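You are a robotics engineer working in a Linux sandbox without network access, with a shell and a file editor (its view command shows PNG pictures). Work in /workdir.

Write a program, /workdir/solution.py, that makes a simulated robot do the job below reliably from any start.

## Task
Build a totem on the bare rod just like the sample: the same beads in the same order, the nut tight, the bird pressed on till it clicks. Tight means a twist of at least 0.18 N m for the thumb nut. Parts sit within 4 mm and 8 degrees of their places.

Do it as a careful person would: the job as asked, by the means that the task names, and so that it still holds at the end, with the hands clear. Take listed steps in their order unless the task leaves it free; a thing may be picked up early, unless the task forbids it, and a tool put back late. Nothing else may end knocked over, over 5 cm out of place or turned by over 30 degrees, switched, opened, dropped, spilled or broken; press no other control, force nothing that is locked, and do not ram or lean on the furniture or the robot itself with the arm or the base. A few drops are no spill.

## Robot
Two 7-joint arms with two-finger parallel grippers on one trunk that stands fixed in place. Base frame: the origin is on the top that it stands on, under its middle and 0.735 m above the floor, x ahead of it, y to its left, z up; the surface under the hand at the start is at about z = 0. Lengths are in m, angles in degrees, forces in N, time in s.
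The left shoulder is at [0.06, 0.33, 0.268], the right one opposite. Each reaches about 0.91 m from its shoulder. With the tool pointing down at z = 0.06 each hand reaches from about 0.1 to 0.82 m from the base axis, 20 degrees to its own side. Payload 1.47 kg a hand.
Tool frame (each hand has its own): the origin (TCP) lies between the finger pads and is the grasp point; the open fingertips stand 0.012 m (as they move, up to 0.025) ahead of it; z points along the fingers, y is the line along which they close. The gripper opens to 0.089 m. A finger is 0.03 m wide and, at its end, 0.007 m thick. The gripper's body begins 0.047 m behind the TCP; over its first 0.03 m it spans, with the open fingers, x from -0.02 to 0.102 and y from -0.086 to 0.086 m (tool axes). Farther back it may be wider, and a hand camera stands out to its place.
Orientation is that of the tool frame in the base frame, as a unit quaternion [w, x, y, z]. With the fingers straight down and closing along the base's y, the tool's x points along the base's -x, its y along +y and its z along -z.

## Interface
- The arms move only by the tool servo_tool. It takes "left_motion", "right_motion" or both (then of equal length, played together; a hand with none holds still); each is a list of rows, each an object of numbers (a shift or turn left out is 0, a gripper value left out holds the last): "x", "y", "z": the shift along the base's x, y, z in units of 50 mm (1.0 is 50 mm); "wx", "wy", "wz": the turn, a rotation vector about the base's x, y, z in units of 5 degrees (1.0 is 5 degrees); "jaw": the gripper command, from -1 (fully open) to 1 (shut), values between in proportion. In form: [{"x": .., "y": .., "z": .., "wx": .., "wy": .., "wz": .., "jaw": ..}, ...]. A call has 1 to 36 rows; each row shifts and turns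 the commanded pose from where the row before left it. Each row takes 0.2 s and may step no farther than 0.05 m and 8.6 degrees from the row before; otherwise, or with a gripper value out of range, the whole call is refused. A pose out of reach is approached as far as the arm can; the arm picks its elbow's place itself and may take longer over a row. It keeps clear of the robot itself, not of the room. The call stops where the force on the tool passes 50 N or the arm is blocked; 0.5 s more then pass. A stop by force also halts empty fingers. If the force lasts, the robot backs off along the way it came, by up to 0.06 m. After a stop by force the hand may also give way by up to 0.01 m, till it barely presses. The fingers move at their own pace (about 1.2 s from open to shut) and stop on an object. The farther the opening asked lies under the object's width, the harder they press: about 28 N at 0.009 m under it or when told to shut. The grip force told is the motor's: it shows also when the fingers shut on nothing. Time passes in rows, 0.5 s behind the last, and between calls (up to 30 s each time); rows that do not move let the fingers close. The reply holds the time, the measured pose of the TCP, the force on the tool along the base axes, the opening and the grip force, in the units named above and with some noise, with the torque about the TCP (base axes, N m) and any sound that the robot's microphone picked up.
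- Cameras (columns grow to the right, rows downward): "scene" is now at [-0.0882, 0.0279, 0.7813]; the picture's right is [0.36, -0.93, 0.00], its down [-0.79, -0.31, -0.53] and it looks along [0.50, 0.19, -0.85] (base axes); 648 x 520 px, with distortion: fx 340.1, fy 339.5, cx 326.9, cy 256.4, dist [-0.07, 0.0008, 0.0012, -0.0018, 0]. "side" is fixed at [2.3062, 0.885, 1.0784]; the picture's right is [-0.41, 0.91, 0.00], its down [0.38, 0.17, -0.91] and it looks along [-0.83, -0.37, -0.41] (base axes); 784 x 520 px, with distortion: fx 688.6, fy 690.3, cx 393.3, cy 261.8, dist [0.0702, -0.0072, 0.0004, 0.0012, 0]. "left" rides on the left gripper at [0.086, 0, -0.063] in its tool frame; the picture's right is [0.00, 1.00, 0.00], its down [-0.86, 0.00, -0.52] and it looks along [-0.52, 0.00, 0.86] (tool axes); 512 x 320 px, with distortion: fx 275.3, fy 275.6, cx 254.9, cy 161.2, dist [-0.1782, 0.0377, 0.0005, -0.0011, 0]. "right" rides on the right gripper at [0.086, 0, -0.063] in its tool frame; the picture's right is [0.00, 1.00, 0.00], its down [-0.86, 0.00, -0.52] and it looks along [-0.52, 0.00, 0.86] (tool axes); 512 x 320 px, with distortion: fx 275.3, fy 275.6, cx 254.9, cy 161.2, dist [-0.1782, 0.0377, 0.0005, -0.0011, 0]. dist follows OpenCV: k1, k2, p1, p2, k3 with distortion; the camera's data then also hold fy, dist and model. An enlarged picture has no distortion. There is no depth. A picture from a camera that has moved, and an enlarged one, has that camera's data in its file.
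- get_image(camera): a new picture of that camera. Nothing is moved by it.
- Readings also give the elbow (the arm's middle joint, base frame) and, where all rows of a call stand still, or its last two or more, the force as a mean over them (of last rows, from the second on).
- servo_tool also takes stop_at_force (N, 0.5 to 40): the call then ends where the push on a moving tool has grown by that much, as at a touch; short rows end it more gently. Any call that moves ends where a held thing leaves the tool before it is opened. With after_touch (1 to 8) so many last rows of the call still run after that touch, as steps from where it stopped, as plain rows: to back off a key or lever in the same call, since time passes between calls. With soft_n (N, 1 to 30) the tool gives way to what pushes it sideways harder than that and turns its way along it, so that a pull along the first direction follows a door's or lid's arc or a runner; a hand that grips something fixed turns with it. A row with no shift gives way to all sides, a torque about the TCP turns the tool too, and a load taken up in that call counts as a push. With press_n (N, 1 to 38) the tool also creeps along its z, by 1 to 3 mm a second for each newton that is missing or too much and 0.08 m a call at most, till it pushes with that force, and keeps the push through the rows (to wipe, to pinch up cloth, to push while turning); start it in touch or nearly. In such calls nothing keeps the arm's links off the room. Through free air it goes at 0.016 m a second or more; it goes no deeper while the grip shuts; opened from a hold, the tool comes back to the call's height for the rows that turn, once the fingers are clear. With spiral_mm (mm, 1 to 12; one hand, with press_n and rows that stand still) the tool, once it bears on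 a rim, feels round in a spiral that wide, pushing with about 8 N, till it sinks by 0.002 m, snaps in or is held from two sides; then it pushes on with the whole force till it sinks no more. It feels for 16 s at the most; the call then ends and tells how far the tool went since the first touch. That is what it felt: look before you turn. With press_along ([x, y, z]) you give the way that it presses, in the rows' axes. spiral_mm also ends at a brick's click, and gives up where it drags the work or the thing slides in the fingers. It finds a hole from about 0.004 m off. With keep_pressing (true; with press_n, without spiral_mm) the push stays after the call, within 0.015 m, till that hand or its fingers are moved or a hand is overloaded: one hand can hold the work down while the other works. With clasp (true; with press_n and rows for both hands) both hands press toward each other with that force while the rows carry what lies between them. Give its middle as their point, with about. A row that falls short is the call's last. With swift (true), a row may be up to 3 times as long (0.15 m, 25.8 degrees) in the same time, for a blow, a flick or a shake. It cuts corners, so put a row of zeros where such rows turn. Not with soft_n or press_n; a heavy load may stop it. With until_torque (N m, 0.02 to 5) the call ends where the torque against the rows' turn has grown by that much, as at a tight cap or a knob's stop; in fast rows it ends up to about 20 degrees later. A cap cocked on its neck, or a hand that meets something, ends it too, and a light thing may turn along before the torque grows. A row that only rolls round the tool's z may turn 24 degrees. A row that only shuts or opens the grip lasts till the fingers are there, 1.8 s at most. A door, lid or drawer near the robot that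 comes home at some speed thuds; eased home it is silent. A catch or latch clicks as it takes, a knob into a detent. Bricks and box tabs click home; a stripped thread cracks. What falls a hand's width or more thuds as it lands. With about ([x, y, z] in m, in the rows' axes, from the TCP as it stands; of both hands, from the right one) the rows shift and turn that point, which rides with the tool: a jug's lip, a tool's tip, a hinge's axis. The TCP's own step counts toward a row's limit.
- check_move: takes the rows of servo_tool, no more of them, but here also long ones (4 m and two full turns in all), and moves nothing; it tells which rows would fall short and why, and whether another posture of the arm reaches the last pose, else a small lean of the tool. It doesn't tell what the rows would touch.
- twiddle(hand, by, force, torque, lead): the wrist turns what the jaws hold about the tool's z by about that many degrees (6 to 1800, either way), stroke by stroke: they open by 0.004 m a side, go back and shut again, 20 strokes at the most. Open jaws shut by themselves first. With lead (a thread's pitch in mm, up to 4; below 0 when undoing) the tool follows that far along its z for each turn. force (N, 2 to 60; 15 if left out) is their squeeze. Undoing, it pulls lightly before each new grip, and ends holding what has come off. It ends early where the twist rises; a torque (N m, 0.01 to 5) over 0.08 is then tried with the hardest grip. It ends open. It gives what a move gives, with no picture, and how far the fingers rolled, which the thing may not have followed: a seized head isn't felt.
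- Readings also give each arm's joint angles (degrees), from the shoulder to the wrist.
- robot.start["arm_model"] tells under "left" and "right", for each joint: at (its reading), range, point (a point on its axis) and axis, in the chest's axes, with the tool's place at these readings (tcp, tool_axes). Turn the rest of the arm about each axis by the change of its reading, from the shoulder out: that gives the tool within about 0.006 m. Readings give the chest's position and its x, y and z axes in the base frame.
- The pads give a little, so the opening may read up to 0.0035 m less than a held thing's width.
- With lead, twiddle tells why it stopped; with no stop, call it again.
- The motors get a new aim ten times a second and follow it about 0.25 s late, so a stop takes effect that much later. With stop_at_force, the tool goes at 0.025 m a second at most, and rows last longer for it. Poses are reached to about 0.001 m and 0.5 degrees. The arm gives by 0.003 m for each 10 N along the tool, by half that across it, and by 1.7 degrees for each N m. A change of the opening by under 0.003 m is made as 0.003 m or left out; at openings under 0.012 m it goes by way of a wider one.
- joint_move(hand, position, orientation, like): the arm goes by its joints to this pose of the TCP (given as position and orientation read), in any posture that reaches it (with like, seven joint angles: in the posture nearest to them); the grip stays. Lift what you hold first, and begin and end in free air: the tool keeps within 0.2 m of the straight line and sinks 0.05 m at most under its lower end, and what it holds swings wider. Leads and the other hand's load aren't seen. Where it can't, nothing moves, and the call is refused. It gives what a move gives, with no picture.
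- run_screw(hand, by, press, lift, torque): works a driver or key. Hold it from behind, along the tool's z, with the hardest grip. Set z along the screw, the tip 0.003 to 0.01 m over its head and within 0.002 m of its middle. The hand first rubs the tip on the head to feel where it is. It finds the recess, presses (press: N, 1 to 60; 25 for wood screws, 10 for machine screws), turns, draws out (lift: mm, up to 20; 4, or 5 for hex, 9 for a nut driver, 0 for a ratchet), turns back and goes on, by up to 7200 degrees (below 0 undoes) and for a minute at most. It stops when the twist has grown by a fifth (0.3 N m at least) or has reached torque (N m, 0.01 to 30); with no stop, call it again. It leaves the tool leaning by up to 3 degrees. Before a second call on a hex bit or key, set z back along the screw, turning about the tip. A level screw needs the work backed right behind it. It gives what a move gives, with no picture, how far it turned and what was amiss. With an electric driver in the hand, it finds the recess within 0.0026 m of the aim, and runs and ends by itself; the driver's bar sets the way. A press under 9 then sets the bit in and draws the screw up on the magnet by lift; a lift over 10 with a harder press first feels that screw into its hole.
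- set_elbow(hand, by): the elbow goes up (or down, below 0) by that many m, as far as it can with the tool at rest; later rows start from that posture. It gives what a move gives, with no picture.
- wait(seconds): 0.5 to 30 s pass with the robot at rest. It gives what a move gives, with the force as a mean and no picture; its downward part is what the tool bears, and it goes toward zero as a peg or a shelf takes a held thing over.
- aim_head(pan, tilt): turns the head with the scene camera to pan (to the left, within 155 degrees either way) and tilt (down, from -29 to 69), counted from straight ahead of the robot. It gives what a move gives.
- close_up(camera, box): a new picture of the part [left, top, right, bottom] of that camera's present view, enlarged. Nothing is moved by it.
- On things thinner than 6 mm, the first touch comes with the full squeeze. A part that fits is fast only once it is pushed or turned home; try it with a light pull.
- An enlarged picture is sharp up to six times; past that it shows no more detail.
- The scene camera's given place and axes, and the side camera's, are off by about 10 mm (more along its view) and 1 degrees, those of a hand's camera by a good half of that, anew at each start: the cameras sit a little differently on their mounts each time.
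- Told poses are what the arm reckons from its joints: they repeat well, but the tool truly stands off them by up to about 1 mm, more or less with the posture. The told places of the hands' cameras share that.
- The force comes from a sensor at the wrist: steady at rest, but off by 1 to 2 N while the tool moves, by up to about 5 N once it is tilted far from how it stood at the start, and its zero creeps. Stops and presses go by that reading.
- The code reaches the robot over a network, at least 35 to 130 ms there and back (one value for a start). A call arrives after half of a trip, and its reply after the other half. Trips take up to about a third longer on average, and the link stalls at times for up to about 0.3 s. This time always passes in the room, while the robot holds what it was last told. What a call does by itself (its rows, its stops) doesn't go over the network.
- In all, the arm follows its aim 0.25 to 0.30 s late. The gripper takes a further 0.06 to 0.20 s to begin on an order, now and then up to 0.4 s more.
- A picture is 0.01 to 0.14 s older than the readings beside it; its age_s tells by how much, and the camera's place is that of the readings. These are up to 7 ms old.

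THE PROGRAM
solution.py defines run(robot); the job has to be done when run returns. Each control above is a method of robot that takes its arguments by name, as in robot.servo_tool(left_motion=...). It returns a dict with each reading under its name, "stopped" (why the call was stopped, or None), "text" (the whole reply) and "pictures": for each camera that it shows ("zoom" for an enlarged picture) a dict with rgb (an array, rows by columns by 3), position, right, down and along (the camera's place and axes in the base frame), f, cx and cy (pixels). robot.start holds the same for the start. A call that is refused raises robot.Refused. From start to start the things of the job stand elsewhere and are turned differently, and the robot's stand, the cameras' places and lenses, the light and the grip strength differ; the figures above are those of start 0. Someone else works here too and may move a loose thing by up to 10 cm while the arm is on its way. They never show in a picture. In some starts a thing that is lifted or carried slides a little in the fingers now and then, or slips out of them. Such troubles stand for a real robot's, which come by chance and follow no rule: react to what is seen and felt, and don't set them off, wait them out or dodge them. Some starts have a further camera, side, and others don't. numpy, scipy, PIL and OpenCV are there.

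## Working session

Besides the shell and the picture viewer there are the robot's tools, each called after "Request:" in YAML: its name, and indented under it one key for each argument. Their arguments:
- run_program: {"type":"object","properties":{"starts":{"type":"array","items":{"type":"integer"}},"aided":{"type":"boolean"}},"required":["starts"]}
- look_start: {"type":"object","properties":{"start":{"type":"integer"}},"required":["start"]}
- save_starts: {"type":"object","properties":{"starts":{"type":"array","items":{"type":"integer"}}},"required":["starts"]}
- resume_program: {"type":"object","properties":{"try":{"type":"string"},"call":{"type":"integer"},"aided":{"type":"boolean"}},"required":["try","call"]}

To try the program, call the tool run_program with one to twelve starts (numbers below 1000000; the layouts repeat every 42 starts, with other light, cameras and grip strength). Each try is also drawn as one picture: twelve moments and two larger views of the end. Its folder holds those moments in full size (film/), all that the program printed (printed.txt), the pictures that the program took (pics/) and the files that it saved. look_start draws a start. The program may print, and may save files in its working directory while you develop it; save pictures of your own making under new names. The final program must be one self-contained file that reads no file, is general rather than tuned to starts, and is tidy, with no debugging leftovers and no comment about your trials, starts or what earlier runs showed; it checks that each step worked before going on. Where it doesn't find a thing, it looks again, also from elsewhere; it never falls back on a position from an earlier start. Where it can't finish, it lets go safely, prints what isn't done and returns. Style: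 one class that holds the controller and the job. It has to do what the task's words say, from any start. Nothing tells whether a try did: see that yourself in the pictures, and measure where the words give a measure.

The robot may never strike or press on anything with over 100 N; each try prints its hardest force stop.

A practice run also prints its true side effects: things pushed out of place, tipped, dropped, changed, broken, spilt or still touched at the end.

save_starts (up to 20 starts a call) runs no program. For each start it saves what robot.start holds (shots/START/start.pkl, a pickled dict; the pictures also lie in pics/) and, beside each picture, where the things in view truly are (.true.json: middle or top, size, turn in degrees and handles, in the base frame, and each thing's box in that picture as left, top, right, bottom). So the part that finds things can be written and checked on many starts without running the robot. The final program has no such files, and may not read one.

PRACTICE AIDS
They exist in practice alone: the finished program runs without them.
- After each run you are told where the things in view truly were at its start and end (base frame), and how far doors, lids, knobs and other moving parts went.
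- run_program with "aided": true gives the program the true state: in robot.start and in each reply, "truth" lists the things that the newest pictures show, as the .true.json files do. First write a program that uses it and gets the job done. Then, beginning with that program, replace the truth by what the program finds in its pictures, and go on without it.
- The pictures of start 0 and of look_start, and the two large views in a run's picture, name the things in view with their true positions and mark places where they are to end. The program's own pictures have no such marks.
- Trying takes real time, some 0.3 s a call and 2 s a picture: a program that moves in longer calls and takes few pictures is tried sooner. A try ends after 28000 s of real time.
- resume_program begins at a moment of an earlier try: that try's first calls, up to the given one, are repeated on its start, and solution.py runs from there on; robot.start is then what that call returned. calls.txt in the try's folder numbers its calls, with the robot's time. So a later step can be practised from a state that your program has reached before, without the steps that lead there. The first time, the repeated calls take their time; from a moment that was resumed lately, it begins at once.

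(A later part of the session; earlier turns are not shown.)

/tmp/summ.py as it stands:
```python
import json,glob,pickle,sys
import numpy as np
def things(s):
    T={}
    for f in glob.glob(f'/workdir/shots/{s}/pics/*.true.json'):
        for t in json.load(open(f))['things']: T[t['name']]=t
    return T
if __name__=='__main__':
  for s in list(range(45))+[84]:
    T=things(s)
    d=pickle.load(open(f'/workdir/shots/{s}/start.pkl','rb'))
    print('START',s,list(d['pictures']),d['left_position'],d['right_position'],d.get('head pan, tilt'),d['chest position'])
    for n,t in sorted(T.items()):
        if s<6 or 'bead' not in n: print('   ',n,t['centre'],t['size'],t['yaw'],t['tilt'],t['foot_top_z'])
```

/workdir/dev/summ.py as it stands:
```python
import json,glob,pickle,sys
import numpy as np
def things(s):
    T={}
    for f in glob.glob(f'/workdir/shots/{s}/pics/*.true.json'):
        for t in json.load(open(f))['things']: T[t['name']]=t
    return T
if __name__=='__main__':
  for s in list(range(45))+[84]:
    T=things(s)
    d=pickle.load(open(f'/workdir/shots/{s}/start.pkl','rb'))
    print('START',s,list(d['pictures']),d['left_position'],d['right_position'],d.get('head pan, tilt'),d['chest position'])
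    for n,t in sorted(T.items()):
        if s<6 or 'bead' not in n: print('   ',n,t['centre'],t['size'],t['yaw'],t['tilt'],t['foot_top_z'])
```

```bash
cd /workdir/dev; cat parts/50_job.py
```

```text
    # ------------------------------------------------------------------ looking around

    def use(self, hand):
        """Makes room for a hand by parking the other one."""
        self.park(self.other(hand))
        return hand

    def overviews(self, hand):
        """Pictures of all parts of the table, one by one."""
        for x, y, yaw in ((0.3, 0.05, 300), (0.6, 0.05, 20), (0.55, 0.35, 100), (0.25, 0.4, 190)):
            yaws = range(yaw - 40, yaw + 41, 20)
            if self.watch(self.use(hand), np.array([x, y, 0]), (0.5, 0.55, 0.6), (20, 30, 10), yaws):
                yield self.look(hand)

    def close_views(self, hand):
        """Pictures from close over the loose things, from three sides."""
        loose = np.array([thing.position for name, thing in self.things.items() if name in self.TURNED])
        crowding = np.exp(-(np.linalg.norm(loose - loose[:, None], axis=2) / 0.12) ** 2).sum(axis=1)
        for first in (0, 120, 240):
            if any(self.watch(self.use(hand), place, (0.18, 0.22), (31, 21, 41), range(first, first + 80, 20))
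                   for place in loose[np.argsort(-crowding)]):
                yield self.look(hand)

    def survey(self):
        """Finds the two towers from afar, then the loose things, and with them how the cameras sit on their mounts."""
        self.move("right", np.r_[self.pose("right")[0][:2], 0.41])
        views = []
        for yaw in (90, 55, 110, 35, 130, 15):
            if self.watch("right", np.array([0.35, 0.25, 0.1]), (0.65, 0.7), (45, 35), (yaw, yaw - 10, yaw + 10)):
                views.append(self.look("right"))
                if len(views) > 1 and self.find_towers(views):
                    break
        self.require("stand" in self.things, "the sample and the stand were not found")
        views += self.overviews("left")
        self.adjust(list(self.things.values()), views, (12, 10, 8, 6, 4, 3), mounts=True)
        self.identify([*self.TURNED, "bird"], views)
        self.adjust(list(self.things.values()), views, (4, 3), mounts=True)
        views += [*self.close_views("right"), *self.close_views("left")]
        self.adjust(list(self.things.values()), views, (10, 8, 6, 4, 3, 2, 2), mounts=True)
        self.identify([name for name in (*self.TURNED, "bird") if name not in self.things], views)
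        self.table += [thing.position for thing in self.things.values()]
        self.astray = self.things["stand"].position

    def side_views(self, tower):
        """Pictures of a tower from the side, one by one, each from another place."""
        middle = self.things[tower].position + [0, 0, 0.16]
        for hand, yaws in product(self.HANDS, self.SIDES):
            if self.watch(self.use(hand), middle, (0.36, 0.42, 0.5), (70, 60, 50), yaws):
                yield self.look(hand)

    def read_sample(self):
        """The sample's beads from the bottom up, once two pictures agree on a stack that fills the rod."""
        readings = []
        for view in self.side_views("sample"):
            beads = self.read_totem("sample", view)
            if beads in readings and self.stack_top(beads) > self.ROD_TOP - 0.04:
                return beads
            readings.append(beads)
        raise RuntimeError("the sample could not be read")

    def confirm(self, name, views, least=GOOD_MATCH, flips=(0,)):
        """Refits a thing near its known pose. False, with nothing changed, if the pictures do not show it there."""
        known, fits = self.things[name], []
        for flip, spans in product(flips, ((14, 8, 4, 2.5, 2), (4, 2.5, 2))):
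            guess = self.thing(name, known.position, known.axes @ self.turn("x", flip), known.leeway)
            fits.append(self.best_fit([guess], views, spans=spans))
        fit = max(fits, key=lambda fit: fit.score)
        if fit.score > least:
            self.things[name] = fit
        return fit.score > least

    def review(self, name, views):
        """Updates the poses of the loose things that the newest picture shows. True if the named one is among them."""
        shown = [other for other, thing in self.things.items() if other not in ("stand", "sample")
                 and self.visible(views[-1], thing.position + 1.3 * thing.kind.cloud[::7] @ thing.axes.T).all()]
        missing = self.identify([other for other in shown if other != name and not self.confirm(other, views)], views)
        if name in self.things and self.confirm(name, views, self.SURE_MATCH):
            return True
        missing = self.identify([name] + [other for other in missing if other in self.things], views, tumbled=True)
        return name not in missing or name in self.things and self.confirm(name, views, self.FAIR_MATCH)

    def search(self, name, near):
        """Looks for a thing that has gone astray: around a point first, then all over the table."""
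        def pictures():
            for hand in self.HANDS:
                for yaws in self.SIDES:
                    if self.watch(self.use(hand), near * [1, 1, 0], (0.36, 0.42, 0.5), (25, 35, 15, 45), yaws):
                        yield self.look(hand)
                yield from self.overviews(hand)

        views = []
        for view in pictures():
            views.append(view)
            if len(views) > 1 and self.review(name, views[-3:]):
                return
        raise LookupError(f"the {name} is nowhere to be seen")

    def lost(self, name, trouble):
        """Forgets a thing's pose, so that it is looked for afresh. Gives the error to raise."""
        self.astray = self.things.pop(name).position
        return RuntimeError(trouble)

    def seat(self, name):
        """The height of a thing's middle once it is home."""
        return (self.BIRD_FOOT if name == "bird" else self.stack_top()) + self.kinds[name].height / 2

    def on_rod(self, name, view):
        """Notes the thing as threaded if the picture shows it on the rod, right on top of what is there already."""
        place = self.things["stand"].position + (self.seat(name) + self.NUT_TRAVEL * (name == "nut")) * self.UP
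        turns = range(0, 360, 20) if name == "bird" else (0,)
        fit = self.best_fit([self.thing(name, place, self.turn("z", yaw), self.THREADED) for yaw in turns], [view])
        if fit.score > self.FAIR_MATCH and np.linalg.norm(fit.position - place) < 0.007:
            self.threaded.append(name)
            self.topmost = fit
        return name in self.threaded

    # ------------------------------------------------------------------ picking up and setting down

    @staticmethod
    def grip_point(thing):
        return thing.position + thing.axes @ thing.kind.grip

    def grasps(self, thing):
        """Groups of tool axes that close across a thing's hole, the upright ones first, and the place for the tool."""
        kind, upright = thing.kind, abs(thing.axes[2, 2]) > 0.99
        across = thing.axes[:, 0] if upright else np.cross(self.UP, thing.axes[:, 2])
        heading = np.degrees(np.arctan2(across[1], across[0]))
        groups = [np.arange(0, 360, 15)] if upright and kind.name != "bird" else [[heading + 90], [heading - 90]]
        for tilt in (0, -15, 15, -30, -45, 30):
            for yaws in groups:
                R = self.facing(yaws, tilt)
                p = self.grasp_place(thing, R[0])
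                if (p[2] - thing.position[2]) * abs(R[0, 2, 0]) < 0.012:
                    yield p, R

    def grasp_place(self, thing, R):
        """Where the tool goes to take a thing: as low over its grip as the fingertips allow."""
        point = self.grip_point(thing)
        dip = self.fingertip(thing.kind.width - 0.003) * abs(R[2, 2]) + 0.015 * abs(R[2, 0])
        return np.r_[point[:2], max(point[2], self.support(point) + dip + 0.003)]

    @staticmethod
    def in_tool(thing, p, R):
        return Record(kind=thing.kind, position=(thing.position - p) @ R, axes=R.T @ thing.axes)

    def approach(self, name, whim):
        """Takes a hand over a thing, if possible in a way from which that hand can go on to thread it. Gives the hand.

        whim (0 to 2) leaves heading, lean and hand partly to chance, so that a new attempt differs from the last one.
        """
        thing = self.things[name]
        ways = [(hand, p, R) for hand in self.HANDS for p, R in self.grasps(thing)]
        ways.sort(key=lambda way: abs(way[2][0, 2, 0]) + 0.3 * (way[0] == "right")
                  + 0.6 * (way[2][0, :, 0] @ thing.axes[:, 2] > 0.45) + self.dice.uniform(0, whim / 5))
        for onward, care, (hand, p, R) in product((True, False), self.CARES, ways):
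            opening, places = thing.kind.width + 0.004 + 0.012 * care, np.tile(p, (len(R), 1))
            plan = [(places + 0.08 * self.UP, R), (places, R)], self.dice.uniform(0, whim, len(R))
            if not self.feasible(hand, *plan, opening=opening, care=care, work=name):
                continue
            load = self.in_tool(thing, p, R[0])
            if onward and not self.feasible(hand, *self.threadings(load), opening=opening, load=load, care=care,
                                            work="stand"):
                continue
            self.grip(self.use(hand), opening)
            if self.go(hand, *plan, cares=[care], work=name) is not None:
                return hand
        self.nudge(name)
        raise self.lost(name, "no hand could get around it")

    def fetch(self, name, whim):
        """Picks a thing up and lifts it. Gives the hand that holds it."""
        expected = self.things[name]
        hand = self.approach(name, whim)
        views = [self.look(hand)]
        if not self.review(name, views):
            raise self.lost(name, "it is no longer where it was")
        thing, R = self.things[name], self.pose(hand)[1]
        self.require(np.linalg.norm(thing.position - expected.position) < 0.012, "it lies elsewhere now")
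        if abs(thing.axes[2, 2]) < 0.99:
            closing, hole = R[:, 1], thing.axes[:, 2]
            R = self.turn("z", np.degrees(np.arctan(closing @ hole / (np.cross(closing, self.UP) @ hole)))) @ R
        p = self.grasp_place(thing, R)
        self.move(hand, p + 0.05 * self.UP, R)
        down = self.move(hand, p, R, stop_at_force=5)
        views.append(self.look(hand))
        # Which way up the nut lies shows only from this close.
        there = self.confirm(name, views[1:], self.FAIR_MATCH, (0, 180) if name == "nut" else (0,))
        if not (down and there and np.linalg.norm(self.things[name].position - thing.position) < 0.005):
            self.shift(hand, 0.08 * self.UP)
            raise self.lost(name, "it moved, or something is in the way")
        leeway = np.maximum(thing.leeway, [0, 0, 0.0012, 0, 0, 0])
        thing = self.thing(name, thing.position, self.things[name].axes, leeway)
        self.adjust([thing], views, (4, 2.5, 2))
        self.grip(hand, 0)
        # Fingers that are told to shut would squirt a round thing away if it slid.
        self.grip(hand, self.opening(hand) - 0.004)
        p, R = self.pose(hand)
        thing.position = thing.position - R[:, 1] * ((self.grip_point(thing) - p) @ R[:, 1])
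        thing.leeway = np.r_[0.003, 0.003, 0.0001, thing.leeway[3:].clip(0.03 * (name == "bird"), 0.1)]
        self.best_fit([thing], [self.look(hand)])
        if not self.holds(hand) or thing.score < self.FAIR_MATCH:
            self.let_go(hand, thing.kind.width + 0.012)
            raise self.lost(name, "the fingers missed it")
        self.held[hand] = self.in_tool(thing, p, R)
        self.taken_at = p[2] - self.support(p), R
        del self.things[name]
        self.lift(hand)
        self.load_slid(hand, self.look(hand))
        return hand

    def lift(self, hand):
        """Lifts the load. Near the table's rim it is drawn inward as it rises, lest a slip end on the floor."""
        p, R = self.pose(hand)
        shifts = np.vstack([0.08 * self.UP, self.lathe([(0.04, 0.08), (0.08, 0.08)], 16)])
        path, able = self.follow(hand, np.tile(self.joints(hand), (len(shifts), 1)), p + shifts, R)
        room, slack = self.clearance(hand, path, load=self.held[hand]), self.slack(hand, path)
        able &= (room >= np.minimum(0.005, room[0])).all(axis=(1, 2)) & (slack >= np.minimum(3, slack[0])).all(axis=1)
        effort = np.ptp(path, axis=1).max(axis=1)
        cost = self.spot_costs((p + shifts)[:, :2]) + 25 * np.linalg.norm(shifts[:, :2], axis=1) + 2 * effort
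        self.require(self.shift(hand, shifts[np.argmin(np.where(able, cost, np.inf))]), "the lift was stopped")

    def load_slid(self, hand, view):
        """Checks that the load is still between the fingers, and notes where it is if it has slid. True if it has."""
        def fit(leeway):
            return self.best_fit([self.thing(was.kind.name, was.position - drop * self.UP, was.axes, leeway)
                                  for drop in np.arange(0, 0.02, 0.003)], [view])

        was = self.carried(hand)
        slid, twisted = fit(self.SLIDING), fit(self.TWISTING)
        self.require(self.holds(hand) and max(slid.score, twisted.score) > self.FAIR_MATCH, "it slipped")
        # Light and background can feign a slight twist, so only a clearly better match counts as one.
        now = twisted if twisted.score > slid.score + 0.085 else slid
        turned = now.axes[:, 2] @ was.axes[:, 2] <= np.cos(np.radians(2.5))
        if np.linalg.norm(now.position - was.position) < 0.002 and not turned:
            return False
        self.held[hand] = self.in_tool(now, *self.pose(hand))
        depth = min(self.held[hand].position[2], self.grip_point(self.held[hand])[2])
        self.require(depth < self.fingertip(self.opening(hand)) - 0.002, "it slid to the fingertips")
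        return True

    def let_go(self, hand, opening):
        """Opens the fingers and draws the hand back along them."""
        self.grip(hand, opening)
        self.held[hand] = None
        self.shift(hand, -0.08 * self.pose(hand)[1][:, 2])

    def inland(self, spots):
        """How far spots lie inside the part of the table that is known from what stood on it."""
        sides = ConvexHull(np.array(self.table)[:, :2]).equations
        return -(spots @ sides[:, :2].T + sides[:, 2]).max(axis=-1)

    def spot_costs(self, spots, ignored=None):
        """How ill spots suit a thing: close to the others or the table's rim, or far from between the arms."""
        room = np.min([np.linalg.norm(spots - (x, y), axis=1) - radius
                       for name, x, y, radius, _ in self.columns() if name != ignored], axis=0)
        return (15 * np.linalg.norm(spots - (0.42, 0.03), axis=1) + 150 * np.maximum(0.07 - room, 0)
                + 100 * np.maximum(0.07 - self.inland(spots), 0))

    def nudge(self, name):
        """Pushes a thing that no hand can get around a little way toward free room, with the back of a finger."""
        thing, R = self.things[name], self.facing(np.tile(np.arange(0, 360, 15), 2))
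        way = R[:, :, 1] * np.repeat([[1], [-1]], len(R) // 2, axis=0)
        height = self.support(thing.position) + self.fingertip(0) + 0.005
< truncated lines 265-270 >
... R)], cost, work=name)
            if choice is not None:
                if self.move(hand, start[choice], stop_at_force=4):
                    self.move(hand, end[choice], step=0.002, stop_at_force=4)
                self.shift(hand, 0.08 * self.UP)
                return

    def set_down(self, hand):
        """Puts the load down as it lay before, on a free spot that lies well for both arms."""
        load, (height, R) = self.held[hand], self.taken_at
        corners = np.array(self.table)[self.dice.integers(len(self.table), size=(400, 3))]
        spots = np.einsum("ij,ijk->ik", self.dice.dirichlet(np.ones(3), 400), corners)[:, :2]
        cost = self.spot_costs(spots)
        best = np.repeat(np.argsort(cost)[:40], 4)
        p, R = np.c_[spots[best], np.full(len(best), height)], self.turn("z", self.dice.uniform(0, 360, len(best))) @ R
        opening = self.opening(hand) + 0.016
        choice = self.go(hand, [(p + 0.08 * self.UP, R), (p, R)], cost[best], opening=opening, load=load)
        self.require(choice is not None, "there is no place to put it down")
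        self.move(hand, p[choice] - 0.0005 * self.UP, stop_at_force=4)
        self.astray, self.maybe_on_rod = self.carried(hand).position, None
        self.let_go(hand, opening)

    def free_hands(self):
        """After a setback: puts down what a hand still holds, and lets a fallen thing come to rest."""
        for hand in self.HANDS * 3:
            try:
                if self.held[hand]:
                    self.command("wait", seconds=2)
                    load = self.carried(hand)
                    self.astray = load.position
                    off_rod = np.linalg.norm((load.position - self.things["stand"].position)[:2])
                    if off_rod < 0.008 and load.position[2] - load.kind.height / 2 < self.ROD_TOP - 0.004:
                        self.let_go(hand, load.kind.width + 0.014)
                    elif self.holds(hand):
                        self.set_down(hand)
                    self.held[hand] = None
            except (RuntimeError, self.robot.Refused) as trouble:
                print(f"Setting down: {trouble}.")

    # ------------------------------------------------------------------ threading

    def threadings(self, load):
        """Poses and costs of the ways to thread a load: look at the rod twice, slip on, swing aside, lower, draw back.

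        With the fingers down the palm meets the rod's tip early, so the hand may swing about the bead, which the rod
        holds upright. What lies the wrong way up in the fingers goes on the rod just for such a swing, and can be
        turned over then.
        """
        kind, seat = load.kind, self.seat(load.kind.name)
        through = max(self.ROD_TOP - kind.height / 2 - 0.004, seat)
        rows = []
        for way_up in (1, -1):
            axis = way_up * load.axes[:, 2]
            lean, skew = np.degrees([np.arctan2(-axis[0], -axis[2]), np.arcsin(axis[1])])
            if way_up < 0 and kind.name in self.ONE_WAY_UP:
                ends = [(-90, through, 0)] * int(abs(lean) < 50)
            elif kind.name in self.FASTENERS:
                ends = [(lean, seat, 0)]
            else:
                ends = [(swung, min(seat + fall, through), 100 * fall + 8 * (swung != lean))
                        for swung in (lean, 50, -75) for fall in (0.005, 0.02, 0.035, 0.05, 0.065, 0.08)
                        if abs(swung - lean) < 95]
            rows += [(yaw, lean, skew, *end) for yaw in range(0, 360, 20) for end in ends if abs(lean) < 115]
        yaw, lean, skew, swung, low, cost = np.reshape(rows, (-1, 6)).T
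        R, aside = (self.turn("z", yaw) @ self.turn("x", skew) @ self.facing(0, tilt) for tilt in (lean, swung))

        def place(height, axes):
            return self.things["stand"].position + np.multiply.outer(height, self.UP) - axes @ load.position, axes

        over = place(self.ROD_TOP + kind.height / 2 + 0.015, R)
        back = over[0] - R[:, :, 2] * (0.04 + 0.045 * R[:, 2, :1].clip(0, 1))
        lowered = place(low, aside)
        return [(back + 0.03 * R[:, :, 1], R), (back - 0.03 * R[:, :, 1], R), over, place(through, R),
                place(through, aside), lowered, (lowered[0] - 0.08 * aside[:, :, 2], aside)], cost

    def rod_tip(self, views):
        """Where two close pictures show the rod's tip, or None if they do not."""
        known = self.things["stand"]
        rod = self.rod_on(known, views, (3, 2, 2))
        if rod.score < self.SURE_MATCH:
            rod = self.rod_on(self.best_fit([self.thing("stand", known.position, known.axes)], views), views)
        if rod.score < self.FAIR_MATCH:
            return None
        tip = rod.position + self.ROD_TOP * rod.axes[:, 2]
        known.position[:2] += 0.4 * (tip - known.position)[:2]
        return tip

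    def caught(self, hand):
        """Whether the rod holds the load from both sides."""
        side, pushes = self.pose(hand)[1][:, 1], []
        sway = self.held[hand].kind.ends[0][0] - self.ROD_RADIUS + 0.0012
        for by in (sway * side + 0.0015 * self.UP, -2 * sway * side, sway * side):
            self.shift(hand, by)
            pushes.append(self.force(hand) @ side)
        return pushes[1] - pushes[0] > 1.5

    def slip_on(self, hand, tip):
        """Lowers the load over the rod's tip, feeling for the hole if need be. True if it is felt to be on."""
        def sunk():
            return tip[2] - self.carried(hand).position[2] + self.held[hand].kind.height / 2

        def on():
            return sunk() > (0.001 if self.held[hand].kind.name == "bird" else 0.006) and self.caught(hand)

        self.maybe_on_rod = self.held[hand].kind.name
        self.shift(hand, np.r_[tip[:2] - self.carried(hand).position[:2], sunk() + 0.005])
        for force in (3, 4):
            touched = not self.shift(hand, (sunk() - 0.009) * self.UP, step=0.001, stop_at_force=force)
            if on():
                return True
        if touched and self.holds(hand):
            self.servo(hand, [{}] * 2, press_n=4, spiral_mm=4, press_along=[0, 0, -1])
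            if on():
                return True
        self.shift(hand, (sunk() + 0.025) * self.UP)
        return False

    def swivel(self, hand, spin, by=(0, 0, 0)):
        """Turns the hand about the point where it grips its load."""
        self.shift(hand, by, spin, about=(self.pose(hand)[1] @ self.grip_point(self.held[hand])).tolist())

    def ease(self, hand, free):
        """Follows the rod's push and twist on a threaded bead, as against the free readings, till it runs loose."""
        for _ in range(4):
            heading = np.cross(self.pose(hand)[1][:, 1], self.UP)
            push, cant = (self.force(hand) - free.force) * [1, 1, 0], (self.torque(hand) - free.torque) @ heading
            if np.linalg.norm(push) > 1.8 or abs(cant) > free.doubt:
                self.swivel(hand, heading * np.radians(np.clip(10 * cant, -1.3, 1.3)), 0.0003 * push.clip(-5, 5))

    def slide(self, hand, height, free):
        """Slides a threaded bead till its middle is at this height."""
        for force in (4, 5, 6, 8, 10, 12, 15, 18):
            self.ease(hand, free)
            gap = self.carried(hand).position[2] - height
            if abs(gap) < 0.003 or not self.holds(hand):
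                return
            if self.shift(hand, -gap * self.UP, step=0.005, stop_at_force=force, soft_n=2):
                return

    def swing(self, hand, R, free):
        """Swings the hand to the given axes about a bead on the rod's tip, so that it turns between the fingers."""
        load, spin = self.held[hand], self.spin(self.pose(hand)[1], R)
        if np.linalg.norm(spin) > 0.1:
            self.slide(hand, self.ROD_TOP - load.kind.height / 2 - 0.004, free)
            pivot, upright = self.grip_point(load), self.carried(hand).axes
            # The sensor's zero shifts as the hand tilts.
            free.doubt = 0.2
            slack = 0.07 * spin / np.linalg.norm(spin)
            for part in ((spin + slack) / 2, (spin + slack) / 2, -slack):
                self.ease(hand, free)
                self.swivel(hand, part)
            load.axes = self.pose(hand)[1].T @ upright
            load.position = pivot - load.axes @ load.kind.grip

    def thread(self, hand):
        """Puts the load on the rod, as far down as it goes without force or as the hand can take it."""
        misses = 0
        for _ in range(6):
            load = self.held[hand]
            poses, cost = self.threadings(load)
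            choice = self.go(hand, poses, cost, opening=self.opening(hand) + 0.014, load=load, work="stand")
            self.require(choice is not None, "this hand cannot bring it to the rod")
            _, beside, over, _, _, (p, R), _ = [(p[choice], R[choice]) for p, R in poses]
            views = [self.look(hand)]
            self.require(self.move(hand, *beside), "the move over the rod was stopped")
            views.append(self.look(hand))
            if self.load_slid(hand, views[-1]):
                continue
            tip = self.rod_tip(views)
            self.require(tip is None or self.move(hand, *over), "the move over the rod was stopped")
            free = Record(force=self.force(hand), torque=self.torque(hand), doubt=0.07)
            if tip is None or not self.slip_on(hand, tip):
                misses += 1
                if misses > 1:
                    self.find_towers(list(self.overviews(hand)))
                continue
            height = (p + R @ load.position)[2]
            self.swing(hand, R, free)
            if load.kind.name in self.ONE_WAY_UP and self.carried(hand).axes[2, 2] < 0:
                self.slide(hand, self.ROD_TOP + load.kind.height / 2 + 0.02, free)
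                continue
            if load.kind.name in self.FASTENERS:
                self.shift(hand, (height - self.carried(hand).position[2]) * self.UP, step=0.002, stop_at_force=4)
            else:
                self.slide(hand, height, free)
            return
        raise RuntimeError("it does not go on the rod")

    def mount(self, name):
        """Gets a thing onto the rod, with a new attempt after each setback."""
        for attempt in range(12):
            try:
                if self.maybe_on_rod == name and any(self.on_rod(name, view) for view in self.side_views("stand")):
                    return
                self.maybe_on_rod = None
                if name not in self.things:
                    self.search(name, self.astray)
                hand = self.fetch(name, whim=2 * (attempt > 1))
                self.thread(hand)
                if name == "bird":
                    self.grip(hand, 0)
                    self.press(hand, 0.014, 22)
                self.astray = self.things["stand"].position
                self.let_go(hand, self.opening(hand) + 0.014)
                if self.on_rod(name, self.look(hand)):
                    return
            except (RuntimeError, self.robot.Refused) as trouble:
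                print(f"The {name}: {trouble}.")
                self.free_hands()
        raise RuntimeError(f"the {name} is not on the rod")

    # ------------------------------------------------------------------ nut and bird

    def come_down(self, place, yaws, roll, opening):
        """Brings a hand, fingers down, to a place on the rod, with room to roll clockwise there. Gives the hand."""
        p = np.tile(place, (len(yaws), 1))
        rolled = [(p, self.facing(yaws - roll * share)) for share in (0, 1.1, 0.5)]
        poses = [(p + 0.06 * self.UP, self.facing(yaws)), *rolled]
        for care, hand in product(self.CARES, self.HANDS):
            self.grip(self.use(hand), opening)
            if self.go(hand, poses, 0 * yaws, cares=[care], settled=roll > 0, work="stand") is not None:
                self.move(hand, place, stop_at_force=4)
                return hand
        raise RuntimeError("no hand reaches the top of the rod")

    def tighten(self):
        """Spins the nut down with the fingertips till it is tight.

        The elbow swings as the wrist rolls, so the hand rolls back after each stroke and stays in the planned room.
        """
        seat = self.things["stand"].position + (self.stack_top() + 0.012) * self.UP
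        hand = self.come_down(seat + self.NUT_TRAVEL * self.UP, np.arange(0, 360, 20.0), self.STROKE, 0.046)
        axes, tight = self.pose(hand)[1], False
        for _ in range(50):
            if not tight and self.pose(hand)[0][2] > seat[2] - 0.006:
                self.move(hand, self.pose(hand)[0], axes)
                reply = self.command("twiddle", hand=hand, by=self.STROKE, force=15, torque=0.26, lead=1.25)
                tight = "torque asked" in (reply["stopped"] or "")
        home = self.pose(hand)[0][2] < seat[2] + 0.003
        self.let_go(hand, 0.05)
        self.require(tight and home, "the nut is not tight")

    def press(self, hand, travel, force):
        """Presses down in small steps till the bird clicks, by this much and with this force at the most."""
        self.snapped, unloaded = False, self.force(hand)[2]
        for _ in range(int(travel / 0.001)):
            if not self.snapped and self.force(hand)[2] - unloaded < force:
                self.shift(hand, -0.001 * self.UP)

    def press_bird(self):
        """Presses on the bird's back with shut fingertips, if it has not clicked yet."""
        for force in (30, 40):
            if not self.snapped:
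                beak = self.topmost.axes[:, 0]
                height = self.BIRD_FOOT + 0.037 + self.fingertip(0)
                back = self.things["stand"].position - 0.003 * beak + height * self.UP
                yaws = np.degrees(np.arctan2(beak[1], beak[0])) + np.array([90, -90, 75, -75, 105, -105])
                hand = self.come_down(back + 0.013 * self.UP, yaws, 0, 0)
                self.press(hand, 0.03, force)
                self.shift(hand, 0.08 * self.UP)
        self.require(self.snapped, "the bird did not click")

    def work(self):
        """Does the job. Where a step fails for good, it frees the hands and tells what is not done."""
        undone = ["beads", "nut", "bird"]
        try:
            self.survey()
            undone[:1] = self.read_sample()
            while undone:
                self.mount(undone[0])
                if undone[0] == "nut":
                    self.tighten()
                elif undone[0] == "bird":
                    self.press_bird()
                del undone[0]
        except (RuntimeError, LookupError, ValueError, self.robot.Refused) as trouble:
            print(f"The totem is not finished: {trouble}. Not done: {', '.join(undone)}.")
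            self.free_hands()
        for hand in self.HANDS:
            try:
                self.park(hand)
            except (RuntimeError, self.robot.Refused) as trouble:
                print(f"The {hand} arm is not parked: {trouble}.")
```

```bash
cd /workdir/dev; sed -n 255,278p parts/50_job.py; cat parts/30_kin.py
```

```text
        room = np.min([np.linalg.norm(spots - (x, y), axis=1) - radius
                       for name, x, y, radius, _ in self.columns() if name != ignored], axis=0)
        return (15 * np.linalg.norm(spots - (0.42, 0.03), axis=1) + 150 * np.maximum(0.07 - room, 0)
                + 100 * np.maximum(0.07 - self.inland(spots), 0))

    def nudge(self, name):
        """Pushes a thing that no hand can get around a little way toward free room, with the back of a finger."""
        thing, R = self.things[name], self.facing(np.tile(np.arange(0, 360, 15), 2))
        way = R[:, :, 1] * np.repeat([[1], [-1]], len(R) // 2, axis=0)
        height = self.support(thing.position) + self.fingertip(0) + 0.005
        behind = np.r_[thing.position[:2], height] - thing.kind.reach * way
        start, end = behind - 0.016 * way, behind + 0.02 * way
        cost = sum(self.spot_costs((thing.position + by * way)[:, :2], name) for by in (0.015, 0.03, 0.045))
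        for hand in self.HANDS:
            self.grip(self.use(hand), 0)
            choice = self.go(hand, [(start + 0.08 * self.UP, R), (start, R), (end, R)], cost, work=name)
            if choice is not None:
                if self.move(hand, start[choice], stop_at_force=4):
                    self.move(hand, end[choice], step=0.002, stop_at_force=4)
                self.shift(hand, 0.08 * self.UP)
                return

    def set_down(self, hand):
        """Puts the load down as it lay before, on a free spot that lies well for both arms."""

    # ------------------------------------------------------------------ kinematics

    @staticmethod
    def turn(axis, degrees):
        """Rotation matrix (or a stack of them) about one coordinate axis."""
        angle = np.radians(np.asarray(degrees, float))
        return Rotation.from_rotvec(angle[..., None] * np.eye(3)["xyz".index(axis)]).as_matrix()

    @staticmethod
    def spin(before, after):
        """Rotation vector (or a stack of them) that turns one set of axes into another."""
        E = after @ np.swapaxes(before, -1, -2)
        sine = (E[..., [2, 0, 1], [1, 2, 0]] - E[..., [1, 2, 0], [2, 0, 1]]) / 2
        size = np.linalg.norm(sine, axis=-1, keepdims=True) + 1e-12
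        return sine / size * np.arctan2(size, (np.trace(E, axis1=-2, axis2=-1)[..., None] - 1) / 2)

    def facing(self, yaw, tilt=0.0):
        """Tool axes with the fingers down, leaning by tilt toward the heading yaw; the camera looks that way."""
        return self.turn("z", yaw) @ self.turn("y", 180 - np.asarray(tilt, float))

    @staticmethod
    def balls_along(capsules):
        """Rows of (x, y, z, radius) that fill the given capsules."""
        return np.vstack([np.linspace((*a, r), (*b, r), 2 + int(np.linalg.norm(np.subtract(a, b)) / r))
                          for a, b, r in capsules])

    def load_arm(self, hand):
        """The arm's model, turned back to the posture with all joints at zero."""
        model = self.robot.start["arm_model"][hand]
        chest = np.array(self.state["chest position"])
        axis = np.array(model["axis"]) / np.linalg.norm(model["axis"], axis=1, keepdims=True)
        told = Record(point=np.array(model["point"]) + chest, axis=axis)
        R, t = (part[0] for part in self.chain(told, -np.radians([model["at"]])))
        arm = Record(point=np.einsum("jab,jb->ja", R, told.point) + t, axis=np.einsum("jab,jb->ja", R, axis),
                     tcp=R[6] @ (model["tcp"] + chest) + t[6], tool=R[6] @ np.transpose(model["tool_axes"]),
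                     range=np.radians(model["range"]))
        groups = [self.balls_along([capsule[1:]]) for capsule in self.LINKS]
        arm.link = np.concatenate([[capsule[0]] * len(group) for capsule, group in zip(self.LINKS, groups)])
        arm.balls = np.vstack(groups) * [1, np.sign(arm.axis[0, 2]), 1, 1] + [*arm.point[0], 0]
        return arm

    @staticmethod
    def chain(arm, q):
        """Rotation and shift of each link for a stack of postures."""
        R, t = np.empty((len(q), 7, 3, 3)), np.empty((len(q), 7, 3))
        last_R, last_t = np.eye(3), np.zeros(3)
        for j in range(7):
            K = np.cross(np.eye(3), arm.axis[j])
            step = np.eye(3) + np.sin(q[:, j, None, None]) * K + (1 - np.cos(q[:, j, None, None])) * (K @ K)
            t[:, j] = last_t = last_t + (last_R @ (arm.point[j] - step @ arm.point[j])[..., None])[..., 0]
            R[:, j] = last_R = last_R @ step
        return R, t

    def forward(self, hand, q):
        """Tool position, tool axes and Jacobian for a stack of postures."""
        arm = self.arms[hand]
        R, t = self.chain(arm, q)
        p = R[:, 6] @ arm.tcp + t[:, 6]
        axis = (R @ arm.axis[..., None])[..., 0]
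        lever = p[:, None] - (R @ arm.point[..., None])[..., 0] - t
        return p, R[:, 6] @ arm.tool, np.concatenate([np.cross(axis, lever), axis], axis=2).transpose(0, 2, 1)

    def newton(self, hand, q, p, R, damping, fixed_swivel=False):
        """One least-motion step toward the poses, as the robot's own servo takes it; also the error before it."""
        at, axes, J = self.forward(hand, q)
        error = np.hstack([p - at, self.spin(axes, R)])
        if fixed_swivel:
            J[:, :, 2] = 0
        Jt = J.transpose(0, 2, 1)
        step = (Jt @ np.linalg.solve(J @ Jt + damping * np.eye(6), error[..., None]))[..., 0]
        return q + step / np.maximum(1, np.abs(step).max(axis=1, keepdims=True) / 0.5), np.linalg.norm(error, axis=1)

    def slack(self, hand, q):
        """Degrees left before a joint nears its end or the arm is stretched."""
        low, high = self.arms[hand].range.T
        to_end = np.degrees(np.minimum(q - low, high - q)).min(axis=-1)
        return np.minimum(to_end - 14, np.degrees(q[..., 3]) - 32)

    def postures(self, hand, p, R, flipped):
        """Postures that reach the poses, and their poses' indices. The elbow varies, and the wrist may be flipped."""
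        arm = self.arms[hand]
        side = np.sign(arm.axis[0, 2])
        plain = [[-swivel / 2, 25, swivel, 100, wrist, 70, 0]
                 for swivel in (-110, -70, -35, 0, 35, 70, 110) for wrist in (-40, 40)]
        turned = [[150 * way, -25, -150 * way, 100, 0, 70, 0] for way in (-1, 1)]
        flips = [[-swivel / 2, 25, swivel, 140, np.copysign(145, swivel), -45, 0] for swivel in (-70, -35, 35, 70)]
        seeds = np.radians(plain + turned + flips * flipped)
        index = np.repeat(np.arange(len(p)), len(seeds) + 1)
        p, R = p[index], R[index]
        q = np.tile(np.vstack([seeds, self.joints(hand)]), (len(index) // (len(seeds) + 1), 1))
        reach = p - 0.25 * R[:, :, 2] - arm.point[0]
        aimed = np.arange(len(q)) % (len(seeds) + 1) < len(seeds)
        q[:, 0] += aimed * side * np.arctan2(reach[:, 1], reach[:, 0])
        twist = self.forward(hand, q)[1].transpose(0, 2, 1) @ R
        q[:, 6] += side * np.arctan2(twist[:, 1, 0] - twist[:, 0, 1], twist[:, 0, 0] + twist[:, 1, 1])
        for damping in [1e-2] * 8 + [1e-3] * 6 + [1e-5] * 6:
            q, error = self.newton(hand, q, p, R, damping, fixed_swivel=True)
        q = (q + np.pi) % (2 * np.pi) - np.pi
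        good = (error < 1e-3) & (self.slack(hand, q) > 0)
        _, first = np.unique(np.c_[index, np.round(q * 4)][good], axis=0, return_index=True)
        return q[good][first], index[good][first]

    def settle(self, hand, q):
        """The postures that twiddling draws these into: the same poses, with the joints as near to zero as may be."""
        p, R, _ = self.forward(hand, q)
        for pull in [0.4] * 12 + [0] * 2:
            idle = np.linalg.svd(self.forward(hand, q)[2])[2][:, -1]
            q = self.newton(hand, q - pull * idle * (idle * q).sum(axis=1, keepdims=True), p, R, 1e-6)[0]
        return q

    def follow(self, hand, q, p, R):
        """Postures along straight tool moves from q to the poses, and which of the moves the arm can make."""
        p0, R0, _ = self.forward(hand, q)
        spin = self.spin(R0, R)
        steps = int(max(np.linalg.norm(p - p0, axis=1).max() / 0.02, np.linalg.norm(spin, axis=1).max() / 0.12)) + 1
        path, able = [q], np.ones(len(q), bool)
        for share in np.linspace(0, 1, steps + 1)[1:]:
            aim = p0 + share * (p - p0), Rotation.from_rotvec(share * spin).as_matrix() @ R0
            for _ in range(3):
                q, error = self.newton(hand, q, *aim, 1e-6)
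            able &= (error < 1e-3) & (np.abs(q - path[-1]).max(axis=1) < 0.3)
            path.append(q)
        return np.stack(path, axis=1), able

    # ------------------------------------------------------------------ clearance

    @staticmethod
    def fingertip(opening):
        """How far the fingertips stand ahead of the TCP at this opening."""
        return 0.055 * np.sqrt(1 - (opening / 0.112 - 0.148) ** 2) - 0.030

    def hand_balls(self, opening, load):
        """Balls in the tool frame for the gripper and its load, and their links (6: palm, 7: fingers and load)."""
        tip, half = self.fingertip(opening), opening / 2
        fine = [(x, side * (half + 0.004), tip - back, 0.007)
                for side in (-1, 1) for x in (-0.01, 0.01) for back in (0.006, 0.02, 0.034)]
        fine += [(0, side * y, tip - back, 0.015)
                 for side in (-1, 1) for y, back in ((half + 0.013, 0.055), (0.04 + 0.38 * opening, 0.078))]
        if load:
            fine.append((*load.position, load.kind.reach))
        return np.array(fine + list(self.PALM)), np.repeat([7, 6], [len(fine), len(self.PALM)])

    def body(self, hand, q, opening=None, load=None):
        """Centres and radii of the balls that cover an arm in a stack of postures, and their links."""
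        arm = self.arms[hand]
        tool, tool_link = self.hand_balls(opening or self.opening(hand), load)
        link = np.r_[arm.link, tool_link]
        rest = np.vstack([arm.balls[:, :3], tool[:, :3] @ arm.tool.T + arm.tcp])
        R, t = self.chain(arm, q)
        centres = np.empty((len(q), len(link), 3))
        for j in range(7):
            mine = np.minimum(link, 6) == j
            centres[:, mine] = rest[mine] @ R[:, j].transpose(0, 2, 1) + t[:, j, None]
        return centres, np.r_[arm.balls[:, 3], tool[:, 3]], link

    def columns(self):
        """What stands on the table, as upright cylinders (name, x, y, radius, top)."""
        for name, thing in self.things.items():
            x, y, z = thing.position
            if name not in ("stand", "sample"):
                yield name, x, y, thing.kind.reach, z + (thing.kind.cloud @ thing.axes[2]).max()
                continue
            yield "base", x, y, 0.067, self.BASE_TOP
            for corner in ((1, 1), (1, -1), (-1, 1), (-1, -1)):
                yield "base", *(thing.position + 0.043 * thing.axes @ (*corner, 0))[:2], 0.031, self.BASE_TOP
            if name == "sample" or "bird" in self.threaded:
                yield name, x, y, 0.03, self.TOTEM_TOP
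            else:
                yield name, x, y, 0.006, self.ROD_TOP - 0.007
                yield name, x, y, 0.028, self.stack_top()

    @staticmethod
    def ball_gaps(centres, radii, others, other_radii):
        """Gap from each ball to the nearest of the other balls."""
        square = ((centres ** 2).sum(-1)[..., None] + (others ** 2).sum(-1)[..., None, :]
                  - 2 * centres @ np.swapaxes(others, -1, -2))
        return (np.sqrt(np.maximum(square, 0)) - other_radii).min(axis=-1) - radii

    def room_on_table(self, centres, radii, link, work=None, floor=0.0):
        """Gap from each ball to the table, or a floor above it, and what stands there. Fingers may touch the work."""
        x, y, z = np.moveaxis(centres, -1, 0)
        if not {"stand", "sample"} <= self.things.keys():
            floor = self.TOTEM_TOP
        room = np.where((link < 2) | ((link == 7) & (floor == 0)), 1, z - radii - floor)
        for name, cx, cy, radius, top in self.columns():
            out, above = np.hypot(x - cx, y - cy) - radius, z - top
            gap = np.where((out > 0) & (above > 0), np.hypot(out, above), np.maximum(out, above)) - radii
            room = np.minimum(room, gap + ((link == 7) & (name == work or (name, work) == ("base", "stand"))))
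        return room

    def clearance(self, hand, q, opening=None, load=None, care=1, **table):
        """Room to spare for each ball of the arm in each posture, beyond its margin."""
        shape = q.shape[:-1]
        centres, radii, link = self.body(hand, q.reshape(-1, 7), opening, load)
        room = self.room_on_table(centres, radii, link, **table)
        other = self.other(hand)
        others, other_radii, other_link = self.body(other, self.joints(other)[None], load=self.held[other])
        others = np.c_[others[0], other_radii + 0.02 * care * (other_link > 0)][other_radii > 0.01]
        robot = np.vstack([others, self.balls_along(self.MAST)])
        room = np.minimum(room, self.ball_gaps(centres, radii, robot[:, :3], robot[:, 3]))
        for far, near in ((link > 5, link < 4), ((link == 4) | (link == 5), link < 2)):
            to_itself = self.ball_gaps(centres[:, far], radii[far], centres[:, near], radii[near])
            room[:, far] = np.minimum(room[:, far], to_itself)
        # The room beyond the table is unseen, so the arms stay near their bases and the work.
        known = np.array([*(arm.point[0, :2] for arm in self.arms.values()), (0.45, -0.1), (0.45, 0.25),
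                          *(thing.position[:2] for thing in self.things.values())])
        room = np.minimum(room, 0.42 - 2 * radii - self.ball_gaps(centres[..., :2], radii, known, 0))
        return np.where(link == 0, 1, room - care * self.MARGINS[link]).reshape(*shape, -1)

    # ------------------------------------------------------------------ planning

    def route(self, hand, goal):
        """Postures to pass on a free way to the goal with the joints moving evenly, or None."""
        start = self.joints(hand)

        def room(q):
            return self.clearance(hand, q, load=self.held[hand], floor=0.05)

        need = np.minimum(0.02, room(np.array([start, goal])).min(axis=0) - 0.002)

        def free(a, b):
            steps = int(np.abs(a - b).max() / 0.05) + 2
            return all((room(np.linspace(a, b, steps)[first::4]) >= need).all() for first in range(min(4, steps)))

        if free(start, goal):
            return [goal]
        ends = np.array([start, goal])
        p, R, _ = self.forward(hand, ends)
        raised = [self.follow(hand, ends, p + [0, 0, rise], R)[0][:, -1] for rise in (0.08, 0.16, 0.24, 0.32)]
        share = self.dice.uniform(0, 1, (600, 1))
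        vias = start + share * (goal - start) + self.dice.normal(size=(600, 7)) * self.dice.uniform(0.1, 0.6, (600, 1))
        vias = np.vstack([*raised, vias])
        vias = vias[(self.slack(hand, vias) > -6) & (room(vias) >= np.maximum(need, 0.01)).all(axis=1)]
        detour = sum(np.linalg.norm((vias - end) * self.JOINT_EFFORT, axis=1) for end in ends)
        first, second = [], []
        for via in vias[np.argsort(detour)[:120]]:
            out, on = free(start, via), free(via, goal)
            if out and on:
                return [via, goal]
            if out or on:
                (first if out else second).append(via)
        pairs = sorted(((a, b) for a in first for b in second), key=lambda pair: np.linalg.norm(pair[0] - pair[1]))
        return next(([a, b, goal] for a, b in pairs[:120] if free(a, b)), None)

    def options(self, hand, poses, cost, opening=None, load=None, care=1, settled=False, **table):
        """Ways to take the tool straight through the poses, a list of (positions, axes) with a row for each choice.

        Yields the index of a choice and the posture that it starts from, the better ones first.
        """
        balls, link = self.hand_balls(opening or self.opening(hand), load)
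        centres = np.array([p[:, None] + balls[:, :3] @ R.transpose(0, 2, 1) for p, R in poses])
        fits = (self.room_on_table(centres, balls[:, 3], link, **table) > care * self.MARGINS[link]).all(axis=(0, 2))
        for level in np.unique(cost[fits] // 2):
            choices = np.flatnonzero(fits & (cost // 2 == level))
            q, index = self.postures(hand, poses[-1][0][choices], poses[-1][1][choices], flipped=care < 1)
            if settled and len(q):
                q = self.settle(hand, q)
            index, path, able = choices[index], q[:, None], True
            room, slack = np.full((2, len(q)), np.inf)
            for pose in [None, *poses[-2::-1]]:
                if not len(q):
                    break
                if pose:
                    path, able = self.follow(hand, q, pose[0][index], pose[1][index])
                gaps = self.clearance(hand, path[:, ::-2], opening, load, care, **table)
                room = np.minimum(room, gaps.min(axis=(1, 2)))
                slack, q = np.minimum(slack, self.slack(hand, path).min(axis=1)), path[:, -1]
                effort = np.linalg.norm((q - self.joints(hand)) * self.JOINT_EFFORT, axis=1)
                price = cost[index] + 0.4 * effort + 80 * np.maximum(0.02 - room, 0) + 0.06 * np.maximum(12 - slack, 0)
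                keep = np.argsort(price)
                keep = keep[(able & (room > 0) & (slack > 0))[keep]][:120]
                q, index, room, slack = q[keep], index[keep], room[keep], slack[keep]
            yield from zip(index[:5], q)

    def feasible(self, hand, poses, cost, **setting):
        return next(self.options(hand, poses, cost, **setting), None) is not None

    def go(self, hand, poses, cost, cares=CARES, **setting):
        """Takes a hand to the start of the best way through the poses (see options). Gives the choice, or None."""
        for care in cares:
            for index, q in self.options(hand, poses, cost, care=care, **setting):
                way = self.route(hand, q)
                if way and all(self.travel(hand, self.joints(hand), goal) for goal in way):
                    return index
        return None

    def other(self, hand):
        return self.HANDS[hand == "left"]

    def park(self, hand):
        """Folds an arm up beside its shoulder, turned away from the work. True if it was moved."""
        shoulder = self.arms[hand].point[0]
        heading, out = (grid.ravel() for grid in np.meshgrid(np.arange(-15, 100, 15.0), (0.25, 0.3)))
        yaw = heading * np.sign(shoulder[1])
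        p = self.turn("z", yaw)[:, :, 0] * out[:, None] + [*shoulder[:2], 0.42]
        if np.linalg.norm(p - self.pose(hand)[0], axis=1).min() < 0.01:
            return False
        return self.go(hand, [(p, self.facing(yaw + 180))], np.abs(heading - 60) / 20) is not None

    def watch(self, hand, target, distances, pitches, yaws=range(0, 360, 20)):
        """Points a hand's camera at the target, preferring the first distance and pitch (from straight down)."""
        distance, pitch, yaw = (grid.ravel() for grid in np.meshgrid(distances, pitches, yaws))
        R = self.facing(yaw, pitch - self.CAMERA_PITCH)
        p = target - distance[:, None] * self.facing(yaw, pitch)[:, :, 2] - R @ self.CAMERA_PLACE
        cost = np.abs(distance - distances[0]) * 20 + np.abs(pitch - pitches[0]) / 10
        return self.go(hand, [(p, R)], cost, cares=[1], floor=0.06) is not None
```

```bash
cd /workdir/dev; cat fake.py; cat last.py pics.py; ls ../runs | grep 074; cat ../runs/074_start168/printed.txt; wc -l ../runs/074_start168/calls.txt
```

```text
"""kinematic stand-in for the robot: checks planning on true layouts"""
from data import *
from summ import things as true_things
from scipy.spatial.transform import Rotation
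ORDER='ball saucer melon drum diamond bell berry nut bird'.split()
class Fake(TB):
    def __init__(s,n):
        st=pickle.load(open(f'/workdir/shots/{n}/start.pkl','rb')); st.pop('pictures')
        super().__init__(Record(start=st,Refused=KeyError)); s.state=dict(st)
        for name,t in true_things(n).items():
            k=SHORT.get(name.split()[0],name.split()[0]); p=np.array(t['centre'],float); R=s.turn('z',t['yaw'])
            if k in('stand','sample'): p[2]=0
            if k=='bird': R=s.turn('z',t['yaw']+0)@s.turn('x',83)@s.turn('z',8.5); p[2]=.0128
            s.things[k]=s.thing(k,p,R)
        s.table+=[t.position for t in s.things.values()]
        for h in s.HANDS: s.setq(h,np.radians([[60,-60,-40,120,-30,100,-150]])[0]*0+s.joints(h))
        s.homes={}
        for h in ('right','left'): s.park(h); s.homes[h]=s.joints(h)
    def setq(s,h,q):
        p,R,_=s.forward(h,q[None]); s.state[h+'_joint angles']=np.degrees(q); s.state[h+'_position']=p[0]; s.state[h+'_orientation']=np.roll(Rotation.from_matrix(R[0]).as_quat(),1)
    def travel(s,h,a,b): s.setq(h,b); return True
    def options(s,*a,care=1,**k):
        s.care=care; return super().options(*a,care=care,**k)
    def grip(s,h,o): s.state[h+'_opening']=max(o,1e-4)
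    def shift(s,h,by,spin=(0,0,0),step=0,**k):
        p,R=s.pose(h); path,able=s.follow(h,s.joints(h)[None],(p+by)[None],(Rotation.from_rotvec(spin).as_matrix()@R)[None]); s.setq(h,path[0,-1]); return able[0]
    def rest(s):
        for h in s.HANDS: s.setq(h,s.homes[h]); s.held[h]=None
"""montage of the last hand pictures of each try of a run"""
import sys,glob,cv2,numpy as np
ims=[]
for d in sorted(glob.glob(f'/workdir/runs/{sys.argv[1]}_*'),key=lambda d:int(d.split('start')[1])):
    f=sorted(glob.glob(d+'/pics/*.png'))
    im=cv2.imread(f[int(sys.argv[2]) if len(sys.argv)>2 else -1]); im=cv2.resize(im,(512,320)); cv2.putText(im,d.split('_')[-1],(4,20),0,.7,(0,0,255),2); ims.append(im)
while len(ims)%3: ims.append(ims[0]*0)
cv2.imwrite('/tmp/m.png',np.vstack([np.hstack(ims[i:i+3]) for i in range(0,len(ims),3)]))
"""pics.py RUNDIR FIRST LAST [step]: montage of a try's hand pictures between two calls"""
import cv2,numpy as np,glob,sys
d=glob.glob('/workdir/runs/'+sys.argv[1])[0]
F=[f for f in sorted(glob.glob(d+'/pics/*.png')) if '/000' not in f]
L=[l.split() for l in open(d+'/calls.txt')]
P=dict(zip([int(l[0]) for l in L if l[-1]=='get_image'],F))
ims=[]
for c in [c for c in P if int(sys.argv[2])<=c<=int(sys.argv[3])][:12]:
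    im=cv2.imread(P[c]); cv2.putText(im,f'{c} {P[c].split("_")[-1][0]}',(4,20),0,.7,(0,0,255),2); ims.append(im)
while len(ims)%3: ims.append(ims[0]*0)
cv2.imwrite('/tmp/m.png',np.vstack([np.hstack(ims[i:i+3]) for i in range(0,len(ims),3)]))
074_start165
074_start167
074_start168
074_start170
074_start171
074_start172
074_start173
074_start174
074_start175
074_start176
074_start205
074_start208
The nut: the lift was stopped.
The nut: no hand could get around it.
The nut: no hand could get around it.
The nut: no hand could get around it.
The nut: no hand could get around it.
The nut: no hand could get around it.
The nut: no hand could get around it.
The nut: no hand could get around it.
The nut: no hand could get around it.
The nut: no hand could get around it.
The nut: no hand could get around it.
The nut: no hand could get around it.
The totem is not finished: the nut is not on the rod. Not done: nut, bird.
391 ../runs/074_start168/calls.txt
```

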